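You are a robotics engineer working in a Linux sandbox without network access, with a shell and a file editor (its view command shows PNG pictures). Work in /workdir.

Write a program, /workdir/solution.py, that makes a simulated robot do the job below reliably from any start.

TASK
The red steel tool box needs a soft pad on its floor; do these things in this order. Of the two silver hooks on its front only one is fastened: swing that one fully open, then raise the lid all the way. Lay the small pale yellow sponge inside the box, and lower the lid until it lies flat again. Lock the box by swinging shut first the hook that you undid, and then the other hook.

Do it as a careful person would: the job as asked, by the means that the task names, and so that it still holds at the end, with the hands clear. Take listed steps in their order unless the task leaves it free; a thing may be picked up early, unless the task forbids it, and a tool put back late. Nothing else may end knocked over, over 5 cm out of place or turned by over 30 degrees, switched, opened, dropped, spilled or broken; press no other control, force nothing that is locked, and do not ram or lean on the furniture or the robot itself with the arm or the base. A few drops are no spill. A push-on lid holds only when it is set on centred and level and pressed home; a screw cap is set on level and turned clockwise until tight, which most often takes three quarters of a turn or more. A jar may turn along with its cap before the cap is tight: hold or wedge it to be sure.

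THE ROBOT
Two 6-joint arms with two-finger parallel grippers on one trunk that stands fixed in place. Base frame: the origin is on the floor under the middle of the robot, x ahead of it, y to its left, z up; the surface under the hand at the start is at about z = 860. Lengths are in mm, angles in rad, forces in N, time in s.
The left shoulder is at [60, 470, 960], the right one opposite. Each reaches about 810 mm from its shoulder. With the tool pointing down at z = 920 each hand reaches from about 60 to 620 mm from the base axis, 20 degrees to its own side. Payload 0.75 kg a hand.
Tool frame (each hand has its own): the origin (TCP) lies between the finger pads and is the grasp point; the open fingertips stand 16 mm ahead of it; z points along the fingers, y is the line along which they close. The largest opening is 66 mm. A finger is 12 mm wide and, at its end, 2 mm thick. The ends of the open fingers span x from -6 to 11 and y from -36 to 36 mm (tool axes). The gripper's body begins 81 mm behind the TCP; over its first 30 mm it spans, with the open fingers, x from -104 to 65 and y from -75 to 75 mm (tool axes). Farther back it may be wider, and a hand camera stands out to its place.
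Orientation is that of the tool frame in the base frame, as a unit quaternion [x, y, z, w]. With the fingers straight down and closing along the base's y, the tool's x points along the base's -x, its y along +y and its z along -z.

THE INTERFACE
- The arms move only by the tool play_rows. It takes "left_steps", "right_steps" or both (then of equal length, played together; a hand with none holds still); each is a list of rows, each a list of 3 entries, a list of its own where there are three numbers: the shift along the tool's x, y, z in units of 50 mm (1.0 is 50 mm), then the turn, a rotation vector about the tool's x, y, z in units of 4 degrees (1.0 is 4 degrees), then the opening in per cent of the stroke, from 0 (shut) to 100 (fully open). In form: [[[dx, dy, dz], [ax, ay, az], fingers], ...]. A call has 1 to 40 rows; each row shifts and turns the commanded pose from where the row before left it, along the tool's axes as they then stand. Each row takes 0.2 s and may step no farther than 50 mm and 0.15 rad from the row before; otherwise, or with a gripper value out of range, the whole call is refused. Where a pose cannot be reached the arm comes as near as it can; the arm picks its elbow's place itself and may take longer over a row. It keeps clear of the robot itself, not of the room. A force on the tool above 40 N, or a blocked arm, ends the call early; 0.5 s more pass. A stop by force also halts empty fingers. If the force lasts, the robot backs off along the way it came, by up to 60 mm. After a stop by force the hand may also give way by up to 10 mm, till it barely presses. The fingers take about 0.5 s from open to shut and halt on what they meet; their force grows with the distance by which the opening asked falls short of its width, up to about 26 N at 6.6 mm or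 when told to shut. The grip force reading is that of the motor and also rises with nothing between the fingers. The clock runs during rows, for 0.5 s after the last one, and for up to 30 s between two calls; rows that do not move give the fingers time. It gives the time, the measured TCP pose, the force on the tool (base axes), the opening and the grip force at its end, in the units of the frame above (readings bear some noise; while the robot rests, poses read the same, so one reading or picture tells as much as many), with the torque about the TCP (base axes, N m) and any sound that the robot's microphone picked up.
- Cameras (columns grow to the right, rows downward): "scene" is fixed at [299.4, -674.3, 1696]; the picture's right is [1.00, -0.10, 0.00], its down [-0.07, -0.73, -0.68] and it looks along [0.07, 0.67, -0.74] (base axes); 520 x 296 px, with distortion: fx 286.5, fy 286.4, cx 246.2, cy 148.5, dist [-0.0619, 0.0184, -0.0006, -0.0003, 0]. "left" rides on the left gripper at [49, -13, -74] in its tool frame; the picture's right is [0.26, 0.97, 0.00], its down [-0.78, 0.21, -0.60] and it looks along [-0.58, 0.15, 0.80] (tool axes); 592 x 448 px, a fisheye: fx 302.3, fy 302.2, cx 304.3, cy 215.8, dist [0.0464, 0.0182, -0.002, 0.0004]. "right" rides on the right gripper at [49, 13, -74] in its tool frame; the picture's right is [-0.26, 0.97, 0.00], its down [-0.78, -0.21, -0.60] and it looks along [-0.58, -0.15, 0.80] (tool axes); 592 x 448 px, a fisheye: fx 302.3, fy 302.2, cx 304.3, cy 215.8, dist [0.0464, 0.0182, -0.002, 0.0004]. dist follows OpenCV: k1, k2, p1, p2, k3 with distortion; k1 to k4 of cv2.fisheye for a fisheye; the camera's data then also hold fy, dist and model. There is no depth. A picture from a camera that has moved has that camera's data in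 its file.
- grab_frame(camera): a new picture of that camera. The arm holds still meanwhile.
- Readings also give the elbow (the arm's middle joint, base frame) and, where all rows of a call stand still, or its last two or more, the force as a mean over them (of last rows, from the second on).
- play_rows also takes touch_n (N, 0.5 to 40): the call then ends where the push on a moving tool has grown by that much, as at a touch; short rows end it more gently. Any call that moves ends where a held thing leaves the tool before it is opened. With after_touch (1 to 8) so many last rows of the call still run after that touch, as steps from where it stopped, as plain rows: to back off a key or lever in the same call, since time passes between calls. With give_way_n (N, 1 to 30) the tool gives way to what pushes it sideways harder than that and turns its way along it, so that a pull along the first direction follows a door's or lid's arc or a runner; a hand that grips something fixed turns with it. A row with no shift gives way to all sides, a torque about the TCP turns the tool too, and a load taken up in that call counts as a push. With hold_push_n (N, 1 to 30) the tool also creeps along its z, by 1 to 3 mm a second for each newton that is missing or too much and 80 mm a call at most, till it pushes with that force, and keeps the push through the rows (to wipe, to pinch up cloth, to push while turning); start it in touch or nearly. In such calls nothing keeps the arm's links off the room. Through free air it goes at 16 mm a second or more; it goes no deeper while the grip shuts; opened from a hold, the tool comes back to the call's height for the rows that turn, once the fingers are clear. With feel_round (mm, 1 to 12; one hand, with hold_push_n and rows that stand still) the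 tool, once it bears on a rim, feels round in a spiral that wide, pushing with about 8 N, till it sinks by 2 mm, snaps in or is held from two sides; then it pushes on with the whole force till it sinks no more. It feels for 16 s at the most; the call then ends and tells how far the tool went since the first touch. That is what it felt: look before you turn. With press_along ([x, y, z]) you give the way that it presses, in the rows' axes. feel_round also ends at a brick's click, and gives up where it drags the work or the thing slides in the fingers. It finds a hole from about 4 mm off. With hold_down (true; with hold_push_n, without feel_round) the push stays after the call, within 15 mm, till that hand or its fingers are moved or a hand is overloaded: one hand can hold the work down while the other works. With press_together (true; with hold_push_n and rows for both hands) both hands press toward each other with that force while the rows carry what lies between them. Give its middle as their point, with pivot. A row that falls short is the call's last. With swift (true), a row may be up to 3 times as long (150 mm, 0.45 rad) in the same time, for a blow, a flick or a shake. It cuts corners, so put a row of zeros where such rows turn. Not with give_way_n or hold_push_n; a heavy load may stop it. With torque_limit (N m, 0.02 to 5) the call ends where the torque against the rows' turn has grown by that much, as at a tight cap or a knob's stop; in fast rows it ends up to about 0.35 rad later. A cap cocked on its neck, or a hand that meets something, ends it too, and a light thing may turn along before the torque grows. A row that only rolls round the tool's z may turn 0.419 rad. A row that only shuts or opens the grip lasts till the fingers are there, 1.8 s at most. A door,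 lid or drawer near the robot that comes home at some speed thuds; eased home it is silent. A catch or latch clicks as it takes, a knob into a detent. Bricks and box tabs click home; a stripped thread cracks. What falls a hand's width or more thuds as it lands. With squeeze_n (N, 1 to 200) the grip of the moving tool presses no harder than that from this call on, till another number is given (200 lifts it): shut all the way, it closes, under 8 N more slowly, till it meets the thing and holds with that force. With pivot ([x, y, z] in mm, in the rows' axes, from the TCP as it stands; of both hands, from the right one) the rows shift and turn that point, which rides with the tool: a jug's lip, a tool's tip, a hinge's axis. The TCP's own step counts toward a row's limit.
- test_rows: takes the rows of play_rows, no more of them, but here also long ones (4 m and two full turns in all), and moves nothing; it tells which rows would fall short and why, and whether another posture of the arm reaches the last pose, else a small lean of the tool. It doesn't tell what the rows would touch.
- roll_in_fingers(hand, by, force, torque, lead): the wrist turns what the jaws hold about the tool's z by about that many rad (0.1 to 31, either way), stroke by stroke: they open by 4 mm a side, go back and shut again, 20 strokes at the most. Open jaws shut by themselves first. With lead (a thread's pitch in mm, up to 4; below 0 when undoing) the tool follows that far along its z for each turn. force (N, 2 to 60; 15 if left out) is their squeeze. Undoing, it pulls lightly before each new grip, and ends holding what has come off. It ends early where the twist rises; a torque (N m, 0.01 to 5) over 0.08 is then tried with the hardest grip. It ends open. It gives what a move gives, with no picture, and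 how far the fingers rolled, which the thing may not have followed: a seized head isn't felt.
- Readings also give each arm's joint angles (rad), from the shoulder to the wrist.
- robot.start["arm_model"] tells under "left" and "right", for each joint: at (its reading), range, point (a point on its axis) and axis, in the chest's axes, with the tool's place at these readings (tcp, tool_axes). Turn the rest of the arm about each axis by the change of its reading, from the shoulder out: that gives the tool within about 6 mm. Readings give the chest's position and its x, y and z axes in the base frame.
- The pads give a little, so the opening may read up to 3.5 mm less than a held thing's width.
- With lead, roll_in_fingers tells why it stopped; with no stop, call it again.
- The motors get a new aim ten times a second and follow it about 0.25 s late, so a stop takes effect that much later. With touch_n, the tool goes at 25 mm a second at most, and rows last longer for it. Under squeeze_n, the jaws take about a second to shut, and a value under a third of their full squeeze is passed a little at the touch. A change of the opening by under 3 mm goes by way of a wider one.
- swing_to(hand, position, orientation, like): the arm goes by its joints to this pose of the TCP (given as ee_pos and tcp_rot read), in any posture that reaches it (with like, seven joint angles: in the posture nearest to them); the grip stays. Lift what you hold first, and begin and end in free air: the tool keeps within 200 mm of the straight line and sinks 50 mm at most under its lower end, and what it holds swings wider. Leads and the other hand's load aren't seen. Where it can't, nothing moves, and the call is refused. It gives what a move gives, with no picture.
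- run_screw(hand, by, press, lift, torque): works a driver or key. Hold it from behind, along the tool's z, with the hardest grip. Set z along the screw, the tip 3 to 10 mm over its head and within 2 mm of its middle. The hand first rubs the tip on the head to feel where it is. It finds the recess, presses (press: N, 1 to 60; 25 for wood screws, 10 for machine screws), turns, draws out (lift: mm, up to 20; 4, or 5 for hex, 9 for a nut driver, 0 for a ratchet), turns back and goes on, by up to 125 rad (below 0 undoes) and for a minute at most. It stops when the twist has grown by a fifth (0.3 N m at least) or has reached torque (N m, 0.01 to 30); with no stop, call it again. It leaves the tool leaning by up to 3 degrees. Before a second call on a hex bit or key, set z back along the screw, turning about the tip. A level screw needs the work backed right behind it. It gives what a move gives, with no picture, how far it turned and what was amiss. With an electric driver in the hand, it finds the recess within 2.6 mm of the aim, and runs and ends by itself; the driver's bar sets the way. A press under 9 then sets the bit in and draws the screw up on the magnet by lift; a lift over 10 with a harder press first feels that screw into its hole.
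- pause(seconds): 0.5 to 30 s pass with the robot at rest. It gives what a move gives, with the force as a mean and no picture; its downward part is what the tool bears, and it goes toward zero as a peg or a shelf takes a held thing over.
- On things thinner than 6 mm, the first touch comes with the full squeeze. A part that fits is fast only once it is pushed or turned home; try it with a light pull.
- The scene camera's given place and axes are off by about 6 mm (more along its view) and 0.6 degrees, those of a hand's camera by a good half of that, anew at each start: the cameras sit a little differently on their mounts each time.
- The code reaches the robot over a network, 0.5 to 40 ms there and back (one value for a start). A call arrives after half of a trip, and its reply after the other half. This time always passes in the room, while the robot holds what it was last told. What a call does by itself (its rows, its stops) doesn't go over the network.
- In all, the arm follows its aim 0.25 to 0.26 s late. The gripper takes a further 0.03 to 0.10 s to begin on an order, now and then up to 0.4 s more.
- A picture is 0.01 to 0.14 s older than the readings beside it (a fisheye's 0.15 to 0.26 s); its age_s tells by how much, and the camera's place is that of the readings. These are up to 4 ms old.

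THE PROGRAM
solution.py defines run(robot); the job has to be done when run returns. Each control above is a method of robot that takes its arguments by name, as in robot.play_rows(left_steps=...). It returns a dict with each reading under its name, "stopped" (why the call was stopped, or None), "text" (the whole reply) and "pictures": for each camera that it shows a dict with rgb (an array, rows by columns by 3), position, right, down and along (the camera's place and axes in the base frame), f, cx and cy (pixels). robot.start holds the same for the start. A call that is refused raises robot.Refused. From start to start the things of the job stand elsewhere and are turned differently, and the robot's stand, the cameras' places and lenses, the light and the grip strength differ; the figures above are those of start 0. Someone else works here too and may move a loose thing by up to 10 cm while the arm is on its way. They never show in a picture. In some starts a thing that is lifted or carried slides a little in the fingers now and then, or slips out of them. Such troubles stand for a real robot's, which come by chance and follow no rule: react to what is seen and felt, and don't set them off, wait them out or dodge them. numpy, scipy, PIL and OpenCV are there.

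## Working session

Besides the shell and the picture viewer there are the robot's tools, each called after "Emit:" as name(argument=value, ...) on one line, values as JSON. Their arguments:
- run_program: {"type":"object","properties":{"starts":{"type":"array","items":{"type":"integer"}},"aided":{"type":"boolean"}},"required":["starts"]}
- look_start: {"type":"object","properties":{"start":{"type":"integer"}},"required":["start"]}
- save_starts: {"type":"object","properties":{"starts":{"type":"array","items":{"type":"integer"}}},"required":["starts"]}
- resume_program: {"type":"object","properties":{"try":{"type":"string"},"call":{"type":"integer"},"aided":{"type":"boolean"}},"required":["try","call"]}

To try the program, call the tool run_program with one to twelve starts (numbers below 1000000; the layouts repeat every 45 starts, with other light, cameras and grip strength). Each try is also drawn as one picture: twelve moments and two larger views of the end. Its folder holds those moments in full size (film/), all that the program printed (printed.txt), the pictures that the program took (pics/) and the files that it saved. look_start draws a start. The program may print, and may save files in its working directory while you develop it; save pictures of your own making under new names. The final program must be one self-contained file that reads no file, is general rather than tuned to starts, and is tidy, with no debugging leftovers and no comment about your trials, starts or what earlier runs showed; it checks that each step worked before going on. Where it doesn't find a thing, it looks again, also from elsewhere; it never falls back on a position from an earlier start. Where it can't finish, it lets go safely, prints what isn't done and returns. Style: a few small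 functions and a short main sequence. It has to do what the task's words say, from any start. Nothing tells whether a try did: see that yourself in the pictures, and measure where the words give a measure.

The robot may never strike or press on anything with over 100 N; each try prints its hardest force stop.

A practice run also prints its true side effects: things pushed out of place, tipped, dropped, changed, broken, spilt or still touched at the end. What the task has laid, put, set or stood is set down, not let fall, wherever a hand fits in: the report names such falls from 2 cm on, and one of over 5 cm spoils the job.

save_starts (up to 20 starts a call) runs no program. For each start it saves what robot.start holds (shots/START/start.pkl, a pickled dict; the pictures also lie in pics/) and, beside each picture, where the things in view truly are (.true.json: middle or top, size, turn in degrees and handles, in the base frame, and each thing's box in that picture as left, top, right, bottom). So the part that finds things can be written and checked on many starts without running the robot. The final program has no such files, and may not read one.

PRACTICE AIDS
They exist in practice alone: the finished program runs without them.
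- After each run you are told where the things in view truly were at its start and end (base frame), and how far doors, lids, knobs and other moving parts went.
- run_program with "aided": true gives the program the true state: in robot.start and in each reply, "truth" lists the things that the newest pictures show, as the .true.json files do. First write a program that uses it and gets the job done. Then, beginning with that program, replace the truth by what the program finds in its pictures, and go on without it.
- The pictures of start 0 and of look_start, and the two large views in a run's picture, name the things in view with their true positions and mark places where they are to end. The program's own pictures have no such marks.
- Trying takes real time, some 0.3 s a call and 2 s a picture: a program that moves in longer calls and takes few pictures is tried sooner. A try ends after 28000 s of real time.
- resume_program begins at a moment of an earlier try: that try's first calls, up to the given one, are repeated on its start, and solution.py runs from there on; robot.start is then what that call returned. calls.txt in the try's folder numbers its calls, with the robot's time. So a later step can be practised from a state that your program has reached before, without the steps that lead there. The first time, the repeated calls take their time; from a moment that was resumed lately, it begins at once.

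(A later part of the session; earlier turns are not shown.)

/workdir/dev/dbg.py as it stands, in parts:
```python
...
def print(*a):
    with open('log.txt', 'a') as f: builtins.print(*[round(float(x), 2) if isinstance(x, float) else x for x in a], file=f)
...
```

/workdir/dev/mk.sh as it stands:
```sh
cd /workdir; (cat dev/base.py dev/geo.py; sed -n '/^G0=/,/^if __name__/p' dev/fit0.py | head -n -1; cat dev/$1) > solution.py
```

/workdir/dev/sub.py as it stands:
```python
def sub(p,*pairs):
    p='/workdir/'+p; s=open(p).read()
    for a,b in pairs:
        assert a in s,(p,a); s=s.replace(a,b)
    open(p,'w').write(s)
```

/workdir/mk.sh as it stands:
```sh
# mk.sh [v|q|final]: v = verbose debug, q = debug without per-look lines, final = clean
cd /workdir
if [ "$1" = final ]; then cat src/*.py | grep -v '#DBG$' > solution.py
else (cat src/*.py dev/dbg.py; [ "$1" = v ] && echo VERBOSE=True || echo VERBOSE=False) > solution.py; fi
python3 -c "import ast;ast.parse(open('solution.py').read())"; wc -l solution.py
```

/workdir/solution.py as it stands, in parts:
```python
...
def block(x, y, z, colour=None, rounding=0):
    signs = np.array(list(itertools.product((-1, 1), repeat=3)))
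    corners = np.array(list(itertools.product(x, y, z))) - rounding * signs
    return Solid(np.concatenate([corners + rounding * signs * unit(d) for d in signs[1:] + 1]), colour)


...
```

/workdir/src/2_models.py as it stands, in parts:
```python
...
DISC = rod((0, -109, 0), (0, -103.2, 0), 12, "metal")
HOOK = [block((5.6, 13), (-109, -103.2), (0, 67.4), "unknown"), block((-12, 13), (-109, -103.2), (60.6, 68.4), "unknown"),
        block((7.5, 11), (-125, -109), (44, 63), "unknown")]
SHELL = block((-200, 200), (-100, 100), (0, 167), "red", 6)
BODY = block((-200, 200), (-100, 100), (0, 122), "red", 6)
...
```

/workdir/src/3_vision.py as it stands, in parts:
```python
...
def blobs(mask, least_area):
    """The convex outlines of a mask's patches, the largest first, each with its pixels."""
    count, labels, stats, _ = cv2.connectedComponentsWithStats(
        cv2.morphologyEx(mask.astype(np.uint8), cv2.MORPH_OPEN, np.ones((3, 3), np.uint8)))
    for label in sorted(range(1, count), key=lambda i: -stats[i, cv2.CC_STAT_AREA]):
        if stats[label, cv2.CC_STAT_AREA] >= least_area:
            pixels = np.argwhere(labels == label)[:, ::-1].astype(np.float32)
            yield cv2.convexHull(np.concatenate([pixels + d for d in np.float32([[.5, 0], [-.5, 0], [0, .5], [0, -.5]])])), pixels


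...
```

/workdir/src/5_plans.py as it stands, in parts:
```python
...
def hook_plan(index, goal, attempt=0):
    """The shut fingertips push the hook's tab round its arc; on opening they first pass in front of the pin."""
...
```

```bash
cd /workdir && sed -n 420,770p solution.py
```

```text
    metal = np.clip((0.3 - sample(view.redness, pixels)) / 0.15, 0, 1)
    return (metal * shown).sum(-1) / np.maximum(shown.sum(-1), 0.6 * shown.shape[-1])


def front_evidence(views, box):
    """Positive where the hooks' discs are seen on what is taken for the front, negative where they are missing."""
    discs = np.array([(x + dx, -108, HOOK_Z + dz) for x in HOOK_X for dx in (-6, 0, 6) for dz in (-6, 0, 6)])
    evidence = 0
    for view, disc in itertools.product(views, np.split(discs, 2)):
        facing = -unit(apply(inv(box.pose), [view.camera[:3, 3]])[0] - disc[4])[1]
        contrast = metal_share(view, box, disc) - metal_share(view, box, disc - [28, 0, 0])
        evidence += max(facing - 0.1, 0) * view.shows(view.pixels(apply(box.pose, disc))).mean() * (contrast - 0.35)
    return evidence


def hook_angle(view, box, index):
    """The angle at which the hook's outline stands out best from the red around it, or None."""
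    def contrast(degrees):
        T = inv(view.camera) @ box.pose @ hook_frame(index, degrees)
        points, directions = map(np.concatenate, zip(*[solid.outline(inv(T)[:3, 3], 2) for solid in HOOK]))
        points = apply(T, points)
        pixels, normals = view.project(points), view.normals(points, directions @ T[:3, :3].T)
        inner, outer = pixels - 1.5 * normals, pixels + 1.5 * normals
        free = first_hits([(solid, T) for solid in (DISC, *HOOK)], view.rays(outer)) < 0
        shown = free & view.shows(inner) & view.shows(outer)
        drops = np.clip(2 - 2 * sample(red, inner) / sample(red, outer), -1, 1)
        return drops[shown].sum() / max(shown.sum(), 0.6 * free.sum())

    red = np.maximum(view.rgb[..., 0] - view.rgb[..., 1], 0) + 10
    angles = np.arange(-6, HOOK_OPEN + 7)
    contrasts = np.array([contrast(degrees) for degrees in angles])
    if contrasts.max() < 0.3:
        return None
    return np.average(angles, weights=np.maximum(contrasts - 0.85 * contrasts.max(), 0))


def table_edge(views, box):
    """The x of the table's near edge: the first long straight step in colour between the box and the robot."""
    xs = np.arange(apply(box.pose, SHELL.points)[:, 0].min(), 100, -3)
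    grid = np.stack(np.broadcast_arrays(xs[:, None], box.pose[1, 3] + np.arange(-500, 500, 10), TABLE), -1)
    strengths = []
    for view in views:
        pixels = view.pixels(grid)
        shown = view.shows(pixels) & (sample(view.redness, pixels) < 0.2)
        shades = np.stack([np.log(sample(channel, pixels) + 20) for channel in cv2.split(view.rgb)], -1)
        steps, valid = shades[4:] - shades[:-4], shown[4:] & shown[:-4]
        strengths.append([norm(np.median(s[v], 0)) if v.sum() > 20 else 0 for s, v in zip(steps, valid)])
    strengths = np.sort(strengths, 0)[-2]
    if strengths.max() < 0.15:
        raise Trouble("the table's edge was not seen")
    return xs[2:-2][np.argmax(strengths > max(0.15, strengths.max() / 2))] - 5


# ---------------------------------------------------------------- the arms

UPPER_ARM, FOREARM, HAND_LENGTH = 305.9, 300, 199.7
JOINT_LOW, JOINT_HIGH = np.array([[-175, -92, 0, -175, 0, -175], [175, 81, 166, 175, 126, 175]])
JOINT_STEPS = np.array([3, 2.5, 3, 6, 5, 7])
ERROR_SPREAD = np.array([1, 1, 1, 3, 2, 2, 8, 8, 4])


def links(side, joints):
    """Frames at the elbow, the wrist and the tool; side is 1 for the left arm and -1 for the right one."""
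    waist, shoulder, elbow, roll, pitch, twist = np.moveaxis(joints, -1, 0)
    E = shift(60, 470 * side, 960) @ turn("z", waist) @ turn("y", shoulder) @ shift(0, 0, UPPER_ARM)
    W = E @ turn("y", elbow) @ shift(0, 0, FOREARM)
    return E, W, W @ turn("z", roll) @ turn("y", pitch) @ turn("z", twist) @ shift(0, 0, HAND_LENGTH)


def joints_for(side, tool):
    """The joint angles for a pose of the tool, and the wrist's distance from the shoulder."""
    x, y, z = np.moveaxis(tool[..., :3, 3] - HAND_LENGTH * tool[..., :3, 2] - [60, 470 * side, 960], -1, 0)
    reach = norm([x, y, z], axis=0)
    bend = np.arccos(np.clip((reach ** 2 - UPPER_ARM ** 2 - FOREARM ** 2) / (2 * UPPER_ARM * FOREARM), -1, 1))
    shoulder = angle(np.hypot(x, y), z) - angle(FOREARM * np.sin(bend), UPPER_ARM + FOREARM * np.cos(bend))
    hand = turn("y", -shoulder - np.degrees(bend)) @ turn("z", -angle(y, x)) @ tool
    return np.stack([angle(y, x), shoulder, np.degrees(bend), angle(hand[..., 1, 2], hand[..., 0, 2]),
                     angle(norm(hand[..., :2, 2], axis=-1), hand[..., 2, 2]),
                     angle(hand[..., 2, 1], -hand[..., 2, 0])], -1), reach


def softness(side, joints):
    """How far each joint sags under the arm's weight, and how far friction holds it back."""
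    level = turn("z", -joints[0])
    upper, fore, hand = [(level @ T)[:2, 2] for T in links(side, joints)]
    load, twist = 0.89 * upper[0] + 0.32 * fore[0] + 0.23 * hand[0], -0.54 * fore[0] * hand[1]
    sag = [0, 0.43 + load, 0.21 + 0.14 * fore[0] + 0.12 * hand[0], twist, -0.03, 0]
    return np.array(sag), np.array([0.16, 0.65 + 0.6 * abs(load), 0.4, 0.1 + 0.5 * abs(twist), 0.15, 0.15])


def between(start, end, step, turn_step):
    """Poses on the straight way from start to end, no more than a step apart."""
    rotation, offset = spin_of(inv(start) @ end), end[:3, 3] - start[:3, 3]
    count = int(max(norm(offset) / step, norm(rotation) / turn_step)) + 1
    t = np.arange(1, count + 1)[:, None] / count
    return pose(start[:3, :3] @ spin(t * rotation), start[:3, 3] + t * offset)


def eased(postures):
    """The same way, begun and ended slowly."""
    count = len(postures) + 3
    speeds = np.minimum(np.minimum(np.arange(count) + 1.5, np.arange(count, 0, -1)), 5)
    stations = np.cumsum(speeds) / speeds.sum() * (len(postures) - 1)
    return np.array([np.interp(stations, range(len(postures)), joint) for joint in postures.T]).T


class Arm:
    """One arm. Its joints and its stand are a little off from the readings; pictures teach it by how much."""

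    def __init__(self, robot, name):
        self.robot, self.name, self.side = robot, name, 1 if name == "left" else -1
        self.errors, self.sightings = np.zeros(9), []
        self.mount, self.opening = fit_mount(View(robot.start["pictures"][name]), camera_mount(self.side)), STROKE
        self.note(robot.start)
        self.aim, self.heading = None, np.zeros(6)
        self.lookout = self.rest = shift(190, 380 * self.side, 1270) @ turn("z", -45 * self.side) @ turn("y", 152)
        x, y, _ = robot.start["pictures"]["scene"]["position"]
        if x < 200 and y * self.side > 0:  # the scene camera looks over this arm's shoulder
            self.rest = shift(260, 690 * self.side, 1240) @ turn("z", 48 * self.side) @ turn("y", 170)

    def note(self, reply):
        rotation = Rotation.from_quat(reply[self.name + "_tcp_rot"]).as_matrix()
        self.joints = joints_for(self.side, pose(rotation, reply[self.name + "_ee_pos"]))[0]
        self.width = reply[self.name + "_gripper_width"]

    def true_pose(self, joints, errors):
        return shift(errors[6:]) @ links(self.side, joints + errors[:6])[2]

    def postures(self, poses):
        """The joint readings with which the hand is truly at these poses."""
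        return joints_for(self.side, shift(-self.errors[6:]) @ poses)[0] - self.errors[:6]

    @property
    def pose(self):
        return self.true_pose(self.joints, self.errors)

    def learn(self, seen):
        """Choose the errors that put the hand where it is seen now, and near where it was seen in other postures."""
        def misses(errors):
            gaps = inv(poses) @ self.true_pose(joints, errors)
            return np.append(weights * np.hstack([gaps[:, :3, 3] / 3, spin_of(gaps) / 0.5]), errors / ERROR_SPREAD)

        self.sightings = [s for s in self.sightings if abs(s[0] - self.joints).max() > 12] + [(self.joints, seen)]
        joints, poses = map(np.array, zip(*self.sightings))
        weights = np.c_[[1] * (len(poses) - 1) + [20]]
        self.errors = least_squares(misses, self.errors).x

    def view(self):
        picture = self.robot.grab_frame(camera=self.name)["pictures"][self.name]
        fingers = [(solid, inv(self.mount) @ T) for T in finger_frames(self.width) for solid in FINGER]
        return View(picture, self.pose @ self.mount, fingers)

    def take_aim(self):
        """Make the commanded pose a known one, since rows count from it."""
        if self.aim is None:
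            self.heading = np.zeros(6)
            self.aim = links(self.side, self.joints - softness(self.side, self.joints)[0])[2]
            orientation = Rotation.from_matrix(self.aim[:3, :3]).as_quat().tolist()
            try:
                self.note(self.robot.swing_to(hand=self.name, position=self.aim[:3, 3].tolist(), orientation=orientation))
            except self.robot.Refused:
                self.aim = links(self.side, self.joints)[2]
        return self.aim

    def play(self, aims, **options):
        """Send the aims as rows, and one more that stands still."""
        for first in range(0, len(aims), 39):
            part = np.array([self.aim, *aims[first:first + 39]])
            steps = inv(part[:-1]) @ part[1:]
            rows = [[(step[:3, 3] / 50).tolist(), (spin_of(step) / 4).tolist(), 100 * self.opening / STROKE]
                    for step in [*steps, np.eye(4)]]
            reply = self.robot.play_rows(**{self.name + "_steps": rows}, **options)
            self.note(reply)
            self.aim = None if reply["stopped"] else part[-1]
            if reply["stopped"]:
                raise Trouble(f"the {self.name} arm was stopped: {reply['stopped']}")

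    def follow(self, postures):
        """Go through the postures, aiming each joint beyond its sag and its friction."""
        aims, last = [self.take_aim()], self.joints
        for joints in eased(np.array([last, *postures])):
            self.heading, last = np.clip(self.heading + (joints - last) / 0.08, -1, 1), joints
            sag, friction = softness(self.side, joints)
            aim = links(self.side, np.clip(joints - sag + friction * self.heading, JOINT_LOW, JOINT_HIGH))[2]
            aims += list(between(aims[-1], aim, 45, 8))
        self.play(aims[1:])
        if abs(self.joints - last).max() > 8:
            self.aim = None
            raise Trouble(f"the {self.name} arm did not get to where it was sent")

    def move(self, poses, steps=8):
        """Go through the poses in straight lines, by a step a row; each line may have its own step."""
        poses = np.concatenate([[self.pose], np.reshape(poses, (-1, 4, 4))])
        lines = zip(poses, poses[1:], np.broadcast_to(steps, len(poses) - 1))
        way = np.concatenate([between(start, end, step, min(step / 3, 4)) for start, end, step in lines])
        self.follow(self.postures(way))

    def travel(self, goal, height):
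        """Go to a pose by the joints, above a height: a long arm draws its shoulder back, a folded one lifts straight up."""
        line, rise = np.linspace(self.joints, self.postures(goal), 12), np.arange(0, 60, 2)
        folded = np.clip((line[:, 2:3] - 70) / 40, 0, 1)
        drawn_back = line[:, None] - (rise * (1 - folded))[..., None] * np.eye(6)[1]
        raised = shift(0, 0, 5 * rise * folded) @ links(self.side, drawn_back)[2]
        lowest = apply(raised, [*HAND_BALLS[:, :3], (0, 0, 0)])[..., 2].min(-1) - 20
        raised = raised[np.arange(12), np.minimum(lowest, height).argmax(1)]
        route = [line[0], *joints_for(self.side, raised)[0], line[-1]]
        self.follow(np.concatenate([np.linspace(a, b, int(abs((b - a) / JOINT_STEPS).max()) + 2)[1:]
                                    for a, b in zip(route, route[1:])]))

    def grip(self, opening, force=200):
        if opening != self.opening:
            self.opening = opening
            self.play([self.take_aim()] * (8 if force < 200 else 2), squeeze_n=force)
        return self.width


# ---------------------------------------------------------------- plans
# A plan offers many paths of the tool in the box's frame, each from a pose clear of the work and back to one.

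Plan = namedtuple("Plan", "paths dislike lid")
FLOOR = 4
DOWN = turn("y", 180)
WALLS = [block((x - 2, x + 2), (-100, 100), (0, 120)) for x in (-198, 198)] + [
    block((-200, 200), (y - 2, y + 2), (0, 120)) for y in (-98, 98)]
LID_OBSTACLES = [block((-200, 200), (-100, 100), (118, 167)), block((-66, 66), (-3, 3), (160, 203))]


def make_plan(work, dislike, lid, stand_off):
    before, after = shift(0, 0, -np.broadcast_to(stand_off, 2))
    paths = np.concatenate([work[:, :1] @ before, work, work[:, -1:] @ after], 1)
    return Plan(paths, dislike.ravel(), np.pad(np.broadcast_to(lid, work.shape[1]), 1, "edge"))


def hook_plan(index, goal, attempt=0):
    """The shut fingertips push the hook's tab round its arc; on opening they first pass in front of the pin."""
    if goal == HOOK_OPEN:
        sense, angles = 1, np.linspace(-25, goal + 4 + 2 * attempt, 10)
        depth = np.interp(angles, (24, 36), (-120.3 + attempt, -114))
    else:
        sense, angles, depth = -1, np.linspace(HOOK_OPEN + 14, goal - 7 - 3 * attempt, 10), -112
    shut, opened, outward, roll = combinations(
        (-20, 0, 15, 30, 45), (-20, 0, 15, 25, 35), (6, 10, 15, 22, 35, 50, 65), range(-45, 46, 15))
    along = shut + (opened - shut) * np.clip(angles / HOOK_OPEN, 0, 1)
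    hand = turn("y", along) @ turn("x", outward) @ turn("z", 90 + roll) @ DOWN
    skin = apply(turn("y", -angles) @ hand, FINGERTIP_SKIN)
    z = 50 + 5 * np.maximum(sense * np.sin(np.radians(along - angles)), 0)
    heights = skin[..., 2] + z[..., None]
    y = depth - np.where(heights < 66, skin[..., 1], -99).max(-1)
    at_tab = (skin[..., 1] + y[..., None] > -125) & (abs(heights - 53.5) < 9.5)
    x = 9.25 - sense * (1.75 + np.where(at_tab, sense * skin[..., 0], 0).max(-1))
    tips = hook_frame(index, angles) @ shift(x, y, z) @ turn("y", -angles)
    dislike = (roll / 120) ** 2 + ((shut - opened) / 100) ** 2 + ((opened - 20) / 100) ** 2 + ((outward - 40) / 150) ** 2
    return make_plan(tips @ hand @ shift(-4.4, 0, -15.2), dislike, 0, 80)


def handle_grip(about, along, flip):
    return turn("x", about) @ turn("y", along) @ turn("z", flip) @ DOWN @ shift(-2.5, 0, -2)


def slide_plan(offset):
    about, along, flip = combinations(range(-50, 51, 10), range(-50, 51, 10), (0, 180))
    grip = shift(offset, 0, HANDLE_Z) @ handle_grip(about, along, flip)
    return make_plan(np.repeat(grip, 2, 1), (about ** 2 + along ** 2) / 150 ** 2, 0, (110, 60))


def lid_plan(start, goal):
    """The handle, or a pin of the lid, is pinched so that it can swivel between the fingers."""
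    angles = np.linspace(start, goal, 15)
    share = angles / LID_OPEN

    def carried(x, y, z):
        return shift((lid_frame(angles) @ shift(x, y, z))[..., :3, 3])

    shut, raised, along, flip = combinations((-40, -25, -10), (-55, -65, -75), (-45, -30, -15, 0, 15, 30, 45), (0, 180))
    by_handle = carried(0 * flip, 0, HANDLE_Z) @ handle_grip(shut + (raised - shut) * share, along, flip)
    x, shut, raised = combinations(HOOK_X, (45, 60), (50, 60, 70))
    by_pin = (carried(x, PIN_Y, PIN_Z) @ turn("x", shut + (raised - shut) * share) @ turn("z", 90) @ DOWN
              @ shift(-2, 0, -10.5))
    dislike = np.concatenate([(along / 150) ** 2, ((raised - shut) / 80) ** 2])
    return make_plan(np.concatenate([by_handle, by_pin]), dislike, angles, 55)


def sponge_plan(sponge):
    """The sponge, at this pose in the box's frame, is gripped across its width and set down level."""
    lean, flip, x, swivel = combinations(range(-36, 37, 12), (0, 180), range(-100, 101, 25), range(-100, 101, 20))
    grip = shift(0, 0, 18) @ turn("y", lean) @ turn("z", flip) @ DOWN @ shift(-3, 0, -5)
    pick, lay = sponge @ grip, shift(x, 0, FLOOR) @ turn("z", angle(sponge[1, 0], sponge[0, 0]) + swivel) @ grip
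    above_pick, above_lay = [shift(0, 0, 110) @ T @ shift(0, 0, -50) for T in (pick, lay)]
    way = [pick, halfway(pick, above_pick), above_pick, halfway(above_pick, above_lay), above_lay,
           halfway(lay, above_lay), lay, halfway(lay, above_lay), above_lay]
    dislike = (lean / 120) ** 2 + (x / 400) ** 2 + (swivel / 300) ** 2
    return make_plan(np.concatenate(way, 1), dislike, LID_OPEN, (70, 0))


def halfway(first, second):
    return pose(first[..., :3, :3], (first[..., :3, 3] + second[..., :3, 3]) / 2)


def crowding(points, radii, lid, wanted):
    """How far balls in the box's frame fall short of the gap wanted to the box and the table."""
    on_lid = apply(inv(lid_frame(lid)), points)
    gaps = [solid.gap(points) for solid in WALLS] + [solid.gap(on_lid) for solid in LID_OBSTACLES] + [points[..., 2]]
    return (np.maximum(1 - (np.min(gaps, 0) - radii) / wanted, 0) ** 2).max(1).sum(-1) * 2


def strains(side, place, plan):
    """How hard each path is for an arm, with the box at this place: 0 is easy, and about 1 is the limit."""
    joints, reach = joints_for(side, place @ plan.paths)
    margins = np.minimum(joints - JOINT_LOW - [0, 0, 0, 0, 14, 0], JOINT_HIGH - joints).min(1)
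    strain = (plan.dislike + (np.maximum(reach.max(1) - 500, 0) / 78) ** 2 + 99 * (reach.max(1) > 592)
              + (np.maximum(1 - margins / 14, 0) ** 2).sum(-1) * 1.5
              + 99 * (abs(np.diff(joints, axis=1)).max((1, 2)) > 100))
    able = strain < 5
    elbow, wrist, _ = [(inv(place) @ T)[..., None, :3, 3] for T in links(side, joints[able])]
    forearm = wrist + (elbow - wrist) * np.linspace(0.2, 1, 5)[:, None]
    strain[able] += (crowding(apply(plan.paths[able], HAND_BALLS[:, :3]), HAND_BALLS[:, 3], plan.lid, 13)
                     + crowding(forearm, 35, plan.lid, 30))
    return strain


def easiest(place, plan):
    """The least strain of any path, with that arm's side and the path."""
    table = np.array([strains(side, place, plan) for side in (1, -1)])
    arm, path = np.unravel_index(table.argmin(), table.shape)
    return table.min(), (1, -1)[arm], plan.paths[path]


def clear_track(home, sponge, edge, swivel):
    """Corners (x, y, yaw) of the way along which the box may slide: past the sponge, to the table's edge, along it."""
    x, y, yaw = home
    near, away = min(edge + 105, x), np.sign(y - sponge[1, 3])
    for aside in y + away * np.r_[0, 25:200:10]:
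        corners = np.array([home, (x, aside, yaw), (near, aside, yaw + swivel),
                            (near - 20, away * max(away * aside, 310), yaw + swivel)])
        places = on_table(*np.linspace(corners[1], corners[2], 8).T)
        if SHELL.gap(apply(inv(places), [sponge[:3, 3] + [0, 0, 14]])).min() > 65:
            break
    return corners


def point_on(track, station):
    return np.array([np.interp(station, range(len(track)), column) for column in track.T])


def choose_stations(track, hook_plans, sponge):
    """The strain with the best stations on the track, the one for the hooks and the one for the lid and sponge."""
    stations = np.r_[0, 1.25:2:0.25, 2:3.01:0.125]
    points = np.array([point_on(track, station) for station in stations])
    hooks, lid = np.full((2, len(stations)), np.inf)
    for i, place in enumerate(on_table(*points.T)):
        if SHELL.gap(apply(inv(place), [(60, y, 900) for y in (-470, 470)])).min() > 125:
```

```bash
cd /workdir && sed -n 770,1107p solution.py
```

```text
        if SHELL.gap(apply(inv(place), [(60, y, 900) for y in (-470, 470)])).min() > 125:
            hooks[i] = max(easiest(place, plan)[0] for plan in hook_plans)
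            lid[i] = max(easiest(place, plan)[0] for plan in (lid_plan(0, LID_OPEN), sponge_plan(inv(place) @ sponge)))
    gaps = norm(points[:, None, :2] - points[:, :2], axis=-1)
    effort = 0.15 * (gaps > 0) + gaps / 1500
    total = (hooks + effort[0] / 2)[:, None] + (lid + effort[0] / 2) + effort
    i, j = np.unravel_index(total.argmin(), total.shape)
    return max(hooks[i], lid[j]), stations[i], stations[j]


# ---------------------------------------------------------------- the job

class Job:
    """The two arms, what is known of the box and the sponge, and the steps of the work."""

    def __init__(self, robot):
        self.robot, self.arms = robot, {1: Arm(robot, "left"), -1: Arm(robot, "right")}
        self.scene_camera = self.box = self.sponge = self.track = self.stations = self.fastened = None
        self.station, self.busy = 0, list(self.arms.values())
        self.touched_box = self.touched_sponge = self.had_setback = False

    # ------------------------------------------------------------ seeing

    def scene_view(self):
        return View(self.robot.grab_frame(camera="scene")["pictures"]["scene"], self.scene_camera)

    def follow_box(self):
        """Note where the scene camera shows the box now, unless an arm hides it."""
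        view = self.scene_view()
        seen, agree = fit_box(view, self.box, self.box.pose, (10, 10, 0.5, 0.1, 0.1, 3), (12, 8, 5, 3, 3))
        if agree.sum() > 70:
            self.box.pose = on_table(*flat(seen))

    def look(self, arm, doubt, must_see=True):
        """Learn from a hand's picture where that hand is; the doubt scales how far off it may be."""
        view, spread, reaches = arm.view(), doubt * np.repeat([3, 0.5], 3), (70, 40, 20, 10, 5, 3, 3)
        fits = [fit_box(view, self.box, arm.pose, spread, reaches[n:]) for n in ((2, 3, 0) if doubt > 1 else (2, 3))]
        seen, agree = max(fits, key=lambda fit: fit[1].sum())
        hand = self.box.pose @ inv(seen) @ arm.pose
        if agree.sum() >= max(30, len(agree) / 2) and norm((hand - arm.pose)[:3, 3]) < 55:
            arm.learn(hand)
            view.camera = arm.pose @ arm.mount
        elif must_see or len(agree) > 70:
            raise Trouble(f"the {arm.name} camera does not show the box where it was expected")
        return view

    def overview(self, arm, must_see):
        if arm.rest is not arm.lookout:
            self.travel(self.take(arm.side), arm.lookout)
        return self.look(arm, 5, must_see)

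    def survey(self):
        """Find the box and its lid anew with all three cameras, and the sponge if they show it."""
        self.park()
        scene, first = self.scene_view(), not self.touched_box
        lids, yaws = ([0], (0, 60, 120)) if first else ([0, LID_OPEN], [flat(self.box.pose)[2]])
        place, fill, lid = max(((*find_box(scene, lid, yaws), lid) for lid in lids), key=lambda match: match[1])
        if fill < 0.5:
            raise Trouble("the box was not found")
        box = Box(on_table(*flat(place)), lid, [None, None] if first else self.box.hooks)
        spread = (15, 15, 6, 0.6, 0.6, 5) if first else (15, 15, 1, 0.1, 0.1, 5)
        seen, agree = fit_box(scene, box, box.pose, spread, (25, 15, 8, 5, 3, 3))
        if agree.sum() < 70:
            raise Trouble("the box was not seen clearly")
        self.box, box.pose = box, on_table(*flat(seen))
        self.scene_camera = scene.camera = box.pose @ inv(seen) @ scene.camera
        hand_views = [self.overview(arm, must_see=first) for arm in self.arms.values()]
        turned = Box(box.pose @ turn("z", 180), 0, box.hooks)
        if first and front_evidence(hand_views, turned) > front_evidence(hand_views, box):
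            self.box = turned
        self.sponge = find_sponge([scene, *hand_views])
        return [scene, *hand_views]

    def views_from_above(self):
        """Look down on the table from one place after another."""
        for side, twist in itertools.product((-1, 1), (-25, -75)):
            arm = self.take(side)
            self.travel(arm, links(side, np.array([-60 * side, 5, 48, 0, 120, twist * side]))[2])
            yield arm.view()

    def seek_sponge(self):
        """Look for the sponge if its place is not known."""
        views = self.views_from_above()
        while self.sponge is None:
            view = next(views, None)
            if view is None:
                raise Trouble("the sponge was not found")
            self.sponge = find_sponge([view])

    def measure_hook(self, view, index):
        self.box.hooks[index] = hook_angle(view, self.box, index)
        if self.box.hooks[index] is None:
            raise Trouble("a hook could not be made out")
        return self.box.hooks[index]

    # ------------------------------------------------------------ getting there

    def travel(self, arm, goal):
        arm.travel(goal, TABLE + (355 if self.box and self.box.lid else 255))

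    def park(self, but=None):
        for arm in [arm for arm in self.busy if arm is not but]:
            self.travel(arm, arm.rest)
            arm.grip(STROKE)
            self.busy.remove(arm)

    def take(self, side):
        """The arm on that side; the other one goes out of the way."""
        self.park(but=self.arms[side])
        self.busy = [self.arms[side]]
        return self.arms[side]

    def choose(self, plan, motion=np.eye(4)):
        """The arm and the path that suit a plan best, where the box may make a motion on the way."""
        strain, side, path = easiest(self.box.pose @ motion, plan)
        if strain > 4:
            raise Trouble("no arm can reach the work")
        return self.take(side), path

    def approach(self, plan, motion=np.eye(4)):
        """Bring a hand to the first pose of a plan, and look at the box from there."""
        (arm, path), planned = self.choose(plan, motion), self.box.pose
        self.travel(arm, planned @ path[0])
        self.follow_box()
        if norm((self.box.pose - planned)[:3, 3]) > 25:
            raise Trouble("the box has been moved")
        return arm, path, self.look(arm, 3)

    def home_in(self, arm, target, tolerance):
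        """Move to a pose in the box's frame, and look and correct until the hand is there."""
        for _ in range(3):
            arm.move(self.box.pose @ target, 6)
            self.look(arm, 1, must_see=False)
            if norm((self.box.pose @ target - arm.pose)[:3, 3]) < tolerance:
                break
        self.touched_box = True

    # ------------------------------------------------------------ handling

    def pinch(self, arm, path, opening, tolerance):
        """Go on from the path's first pose and take hold of the handle or the pin."""
        arm.grip(opening)
        self.home_in(arm, path[1] @ shift(0, 0, -28), tolerance)
        arm.move(self.box.pose @ path[1], 5)
        width = arm.grip(0)
        if not 2.5 < width < 15:
            raise Trouble("the fingers shut on nothing that they should hold")

    def carry(self, arm, poses, steps, resting=False):
        """Take what is held through the poses. If the way stays blocked, take it back, unless it rests on the table."""
        held, way, at = arm.width, np.concatenate([[arm.pose], poses]), 0
        for _ in range(3):
            with suppress(Trouble):
                arm.move(poses[at:], np.broadcast_to(steps, len(poses))[at:])
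            if arm.width < held / 2:
                raise Trouble("the fingers lost their hold")
            gaps = norm((way - arm.pose)[:, :3, 3], axis=1)
            if gaps[-1] < 18:
                return
            at = gaps[:-1].argmin()
        if not resting:
            arm.move(way[at::-1])
        raise Trouble("the way was blocked")

    def sweep(self, arm, path):
        """Go along the box's front pose by pose, making up for the drift toward it or away from it."""
        drift = 0
        for target in path:
            arm.move(self.box.pose @ shift(0, -drift, 0) @ target, 4)
            drift = np.clip(drift + 0.7 * (inv(self.box.pose) @ arm.pose - target)[1, 3], -4, 4)

    def withdraw(self, arm, opening, target):
        """Open the fingers that far, rocking the hand if they stick, and draw back to the target."""
        for rock in (10, -20):
            if arm.grip(opening) < opening - 8:
                arm.move(arm.pose @ turn("y", rock), 4)
        arm.move(target)
        arm.grip(STROKE)

    def slide(self, goal, tolerance):
        """Slide the box by its handle; gripped beside its middle, it turns on the way."""
        for attempt in range(4):
            x, y, yaw = flat(inv(self.box.pose) @ on_table(*goal))
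            if np.hypot(x, y) < tolerance:
                return
            if attempt == 3 or self.box.lid:
                raise Trouble("the box cannot be slid to where it should stand")
            offset = np.clip(np.radians(yaw) * BOX_GYRATION ** 2 * y / (x ** 2 + y ** 2 + 50 ** 2), -30, 30)
            motion = shift(x, y, 0) @ turn("z", np.degrees(offset * y / BOX_GYRATION ** 2))
            arm, path, _ = self.approach(slide_plan(offset), np.array([np.eye(4)] * 2 + [motion] * 2))
            self.pinch(arm, path, 40, 4)
            self.box.pose = on_table(*goal[:2], flat(self.box.pose @ motion)[2])
            end = self.box.pose @ path[1]
            self.carry(arm, np.array([shift(8 * unit((end - arm.pose)[:3, 3])) @ end, end]), 10, resting=True)
            self.withdraw(arm, 40, self.box.pose @ path[-1])
            self.follow_box()

    # ------------------------------------------------------------ the steps

    def prepare(self):
        """Find everything, and choose where the box has to stand for the hooks and for the lid."""
        edge, options = table_edge(self.survey(), self.box), []
        self.seek_sponge()
        hook_plans = [hook_plan(index, goal) for index in (0, 1) for goal in (0, HOOK_OPEN)]
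        for swivel in (0, 12, 24):
            track = clear_track(flat(self.box.pose), self.sponge, edge, swivel)
            options.append((*choose_stations(track, hook_plans, self.sponge), track))
            if options[-1][0] < 0.8:
                break
        strain, *self.stations, self.track = min(options, key=lambda option: option[0])

    def go_to(self, station):
        """Slide the box along its track, corner by corner."""
        while self.station != station:
            corner = np.floor(self.station) + 1 if station > self.station else np.ceil(self.station) - 1
            stop = np.clip(corner, *sorted((self.station, station)))
            self.slide(point_on(self.track, stop), 18)
            self.station = stop
        if not self.box.lid:
            self.slide(point_on(self.track, station), 30)

    def unhook(self):
        if self.fastened is None:
            self.go_to(self.stations[0])
            _, _, view = self.approach(hook_plan(0, HOOK_OPEN))
            self.fastened = int(self.measure_hook(view, 0) > HOOK_OPEN / 3)
        self.swing_hook(self.fastened, HOOK_OPEN)

    def swing_hook(self, index, goal):
        self.go_to(self.stations[0])
        for attempt in range(3):
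            arm, path, _ = self.approach(hook_plan(index, goal, attempt))
            arm.grip(0)
            self.home_in(arm, path[1] @ shift(0, 0, -14), 3)
            self.box.hooks[index] = None
            self.sweep(arm, path[1:-1])
            self.withdraw(arm, 0, self.box.pose @ np.array([path[-3], path[-1]]))
            self.follow_box()
            if abs(self.measure_hook(self.look(arm, 2), index) - goal) < 2 + attempt:
                self.box.hooks[index] = goal
                return
        raise Trouble("the hook did not swing all the way")

    def swing_lid(self, goal):
        if self.box.lid == goal:
            return
        self.go_to(self.stations[1])
        arm, path, _ = self.approach(lid_plan(self.box.lid, goal))
        self.pinch(arm, path, 26, 1.5)
        arc = np.array([*path[2:-1], shift(0, 0, 0 if goal else -3) @ path[-2]])
        self.carry(arm, self.box.pose @ arc, [8] * (len(arc) - 3) + [2 if goal else 1] * 3)
        self.box.lid = goal
        self.withdraw(arm, 26, self.box.pose @ path[-1])
        self.follow_box()
        self.look(arm, 3)

    def hover_over_sponge(self):
        """Bring a hand over the sponge; gives the arm and its path, fitted to where the sponge is seen from there."""
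        for _ in range(4):
            self.seek_sponge()
            planned = on_table(*flat(self.sponge))
            arm, path = self.choose(sponge_plan(inv(self.box.pose) @ planned))
            path = self.box.pose @ path
            self.travel(arm, path[0])
            self.sponge = find_sponge([arm.view()])
            if self.sponge is None:
                raise Trouble("the sponge is not where it was")
            arm.learn(shift(0, 0, TABLE - self.sponge[2, 3]) @ arm.pose)  # its size tells how high the hand is
            x, y, yaw = flat(inv(planned) @ self.sponge)
            yaw = (yaw + 90) % 180 - 90
            if np.hypot(x, y) < 20 and abs(yaw) < 15:
                path[:3] = planned @ shift(x, y, 0) @ turn("z", yaw) @ inv(planned) @ path[:3]
                return arm, path
        raise Trouble("the sponge could not be pinned down")

    def lay_sponge(self):
        self.swing_lid(LID_OPEN)
        try:
            arm, path = self.hover_over_sponge()
        except Trouble:
            if self.touched_sponge and any(yellow_area(view, self.box) > 1200 for view in self.views_from_above()):
                print("The sponge slipped into the box and lies out of the fingers' reach there.")
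                return
            raise
        self.touched_sponge = True
        arm.move(path[:2], 6)
        width = arm.grip(0, 5)
        if not 8 < width < 55:
            raise Trouble("the fingers missed the sponge")
        self.carry(arm, path[2:8], 10)
        self.withdraw(arm, STROKE, path[8])
        area = yellow_area(arm.view(), self.box)
        arm.move(path[9:])
        if area < 1200:
            raise Trouble("the sponge is not seen in the box")

    # ------------------------------------------------------------ setbacks

    def recover(self):
        """Let go, draw back and find everything anew."""
        for arm in self.busy:
            if arm.opening < STROKE or arm.pose[2, 3] < TABLE + 200:
                self.withdraw(arm, np.clip(2.5 * arm.width, arm.opening, STROKE), arm.pose @ shift(0, 0, -45))
        if self.touched_box:
            self.survey()
        else:
            self.prepare()
        self.had_setback = False

    def persist(self, step):
        """Do a named step, trying again after a setback; tells whether it got done."""
        name, action = step
        for _ in range(4):
            try:
                if self.had_setback:
                    self.recover()
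                action()
                return True
            except (Trouble, self.robot.Refused) as trouble:
                print(f"Setback, trying to {name}: {trouble}")
                self.had_setback = True
        return False


def run(robot):
    job = Job(robot)
    work = [("find the box and the sponge", job.prepare),
            ("open the fastened hook", job.unhook),
            ("raise the lid", lambda: job.swing_lid(LID_OPEN)),
            ("lay the sponge in the box", job.lay_sponge),
            ("lower the lid", lambda: job.swing_lid(0)),
            ("shut the hook that was undone", lambda: job.swing_hook(job.fastened, 0)),
            ("shut the other hook", lambda: job.swing_hook(1 - job.fastened, 0))]
    clearing_up = [("put the box back", lambda: job.go_to(0)), ("draw the hands back", job.park)]
    not_done = [*itertools.dropwhile(job.persist, work), *itertools.filterfalse(job.persist, clearing_up)]
    print("Not done: " + "; ".join(name for name, _ in not_done) if not_done else "Done.")
```

```bash
cd /workdir && cp -r src bak/src_022 && cat dev/sub.py && python3 - <<'EOF'
exec(open('dev/sub.py').read())
sub('src/2_models.py',
('''HOOK = [block((5.6, 13), (-109, -103.2), (0, 67.4), "unknown"), block((-12, 13), (-109, -103.2), (60.6, 68.4), "unknown"),
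''','''HOOK = [block((5.6, 13), (-109, -103.2), (0, 67.4), "unknown"),
        block((-12, 13), (-109, -103.2), (60.6, 68.4), "unknown"),
'''))
sub('src/3_vision.py',
('''            yield cv2.convexHull(np.concatenate([pixels + d for d in np.float32([[.5, 0], [-.5, 0], [0, .5], [0, -.5]])])), pixels
''','''            borders = np.concatenate([pixels + d for d in np.float32([[0.5, 0], [-0.5, 0], [0, 0.5], [0, -0.5]])])
            yield cv2.convexHull(borders), pixels
'''))
sub('src/4_arm.py',
('''            orientation = Rotation.from_matrix(self.aim[:3, :3]).as_quat().tolist()
''','''            position, orientation = self.aim[:3, 3].tolist(), Rotation.from_matrix(self.aim[:3, :3]).as_quat().tolist()
'''),
('''position=self.aim[:3, 3].tolist(), orientation=orientation))''','''position=position, orientation=orientation))'''),
('''"""Go to a pose by the joints, above a height: a long arm draws its shoulder back, a folded one lifts straight up."""''',
 '''"""Go to a pose by the joints, above a height: a long arm draws its shoulder back, a folded one lifts."""'''))
sub('src/5_plans.py',
('''    dislike = (roll / 120) ** 2 + ((shut - opened) / 100) ** 2 + ((opened - 20) / 100) ** 2 + ((outward - 40) / 150) ** 2
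''','''    dislike = np.square([roll / 120, (shut - opened) / 100, (opened - 20) / 100, (outward - 40) / 150]).sum(0)
'''))
EOF
bash mk.sh final; awk 'length>120{print FILENAME": "FNR": "length}' solution.py; grep -n '#' solution.py; python3 -m pyflakes solution.py 2>&1 | head; tail -c 200 solution.py | cat -A | tail -3
python3 - <<'EOF'
import importlib.util, numpy as np
def load(p,n):
    s=importlib.util.spec_from_file_location(n,p); m=importlib.util.module_from_spec(s); s.loader.exec_module(m); return m
import glob
open('/tmp/old.py','w').write(''.join(l for f in sorted(glob.glob('/workdir/bak/src_022/*.py')) for l in open(f) if not l.rstrip().endswith('#DBG')))
a=load('/tmp/old.py','a'); b=load('/workdir/solution.py','b')
for i in (0,1):
    for g in (0,60):
        p,q=a.hook_plan(i,g),b.hook_plan(i,g)
        print(np.allclose(p.paths,q.paths),np.allclose(p.dislike,q.dislike),p.dislike.shape,q.dislike.shape)
EOF
```

```text
def sub(p,*pairs):
    p='/workdir/'+p; s=open(p).read()
    for a,b in pairs:
        assert a in s,(p,a); s=s.replace(a,b)
    open(p,'w').write(s)
1109 solution.py
27:# ---------------------------------------------------------------- geometry
134:# ---------------------------------------------------------------- the things
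135:# Box frame: origin under the middle of the box, x from its left hook to its right one, y to its back.
177:# ---------------------------------------------------------------- the hand, in the tool frame
186:FINGERTIP_SKIN = np.array(  # of the shut fingers, from the middle of their end, with a margin
189:HAND_BALLS = np.array(  # x, y, z, radius: the finger roots, the rail, the two cameras and the wrist
205:# ---------------------------------------------------------------- pictures
475:# ---------------------------------------------------------------- the arms
539:        if x < 200 and y * self.side > 0:  # the scene camera looks over this arm's shoulder
638:# ---------------------------------------------------------------- plans
639:# A plan offers many paths of the tool in the box's frame, each from a pose clear of the work and back to one.
782:# ---------------------------------------------------------------- the job
793:    # ------------------------------------------------------------ seeing
867:    # ------------------------------------------------------------ getting there
909:    # ------------------------------------------------------------ handling
969:    # ------------------------------------------------------------ the steps
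1039:            arm.learn(shift(0, 0, TABLE - self.sponge[2, 3]) @ arm.pose)  # its size tells how high the hand is
1068:    # ------------------------------------------------------------ setbacks
python3.13: No module named pyflakes
    print("Not done: " + "; ".join(name for name, _ in not_done) if not_done else "Done.")$
$
$
True True (1225,) (1225,)
True True (1225,) (1225,)
True True (1225,) (1225,)
True True (1225,) (1225,)
```

```bash
cd /workdir && python3 - <<'EOF'
s=open('src/6_job.py').read()
print(repr(s[-300:]))
EOF
```

```text
']\n    clearing_up = [("put the box back", lambda: job.go_to(0)), ("draw the hands back", job.park)]\n    not_done = [*itertools.dropwhile(job.persist, work), *itertools.filterfalse(job.persist, clearing_up)]\n    print("Not done: " + "; ".join(name for name, _ in not_done) if not_done else "Done.")\n\n\n'
```

```bash
cd /workdir && python3 - <<'EOF'
s=open('src/6_job.py').read().rstrip('\n')+'\n'
open('src/6_job.py','w').write(s)
EOF
head -c 200 dev/dbg.py; bash mk.sh final; cp solution.py bak/final_023.py; md5sum solution.py
```

```text
import pickle, time
import builtins
def print(*a):
    with open('log.txt', 'a') as f: builtins.print(*[round(float(x), 2) if isinstance(x, float) else x for x in a], file=f)
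np.set_printoptions(sup1107 solution.py
c95eaddd6a9976c9be29d18259db7438  solution.py
```

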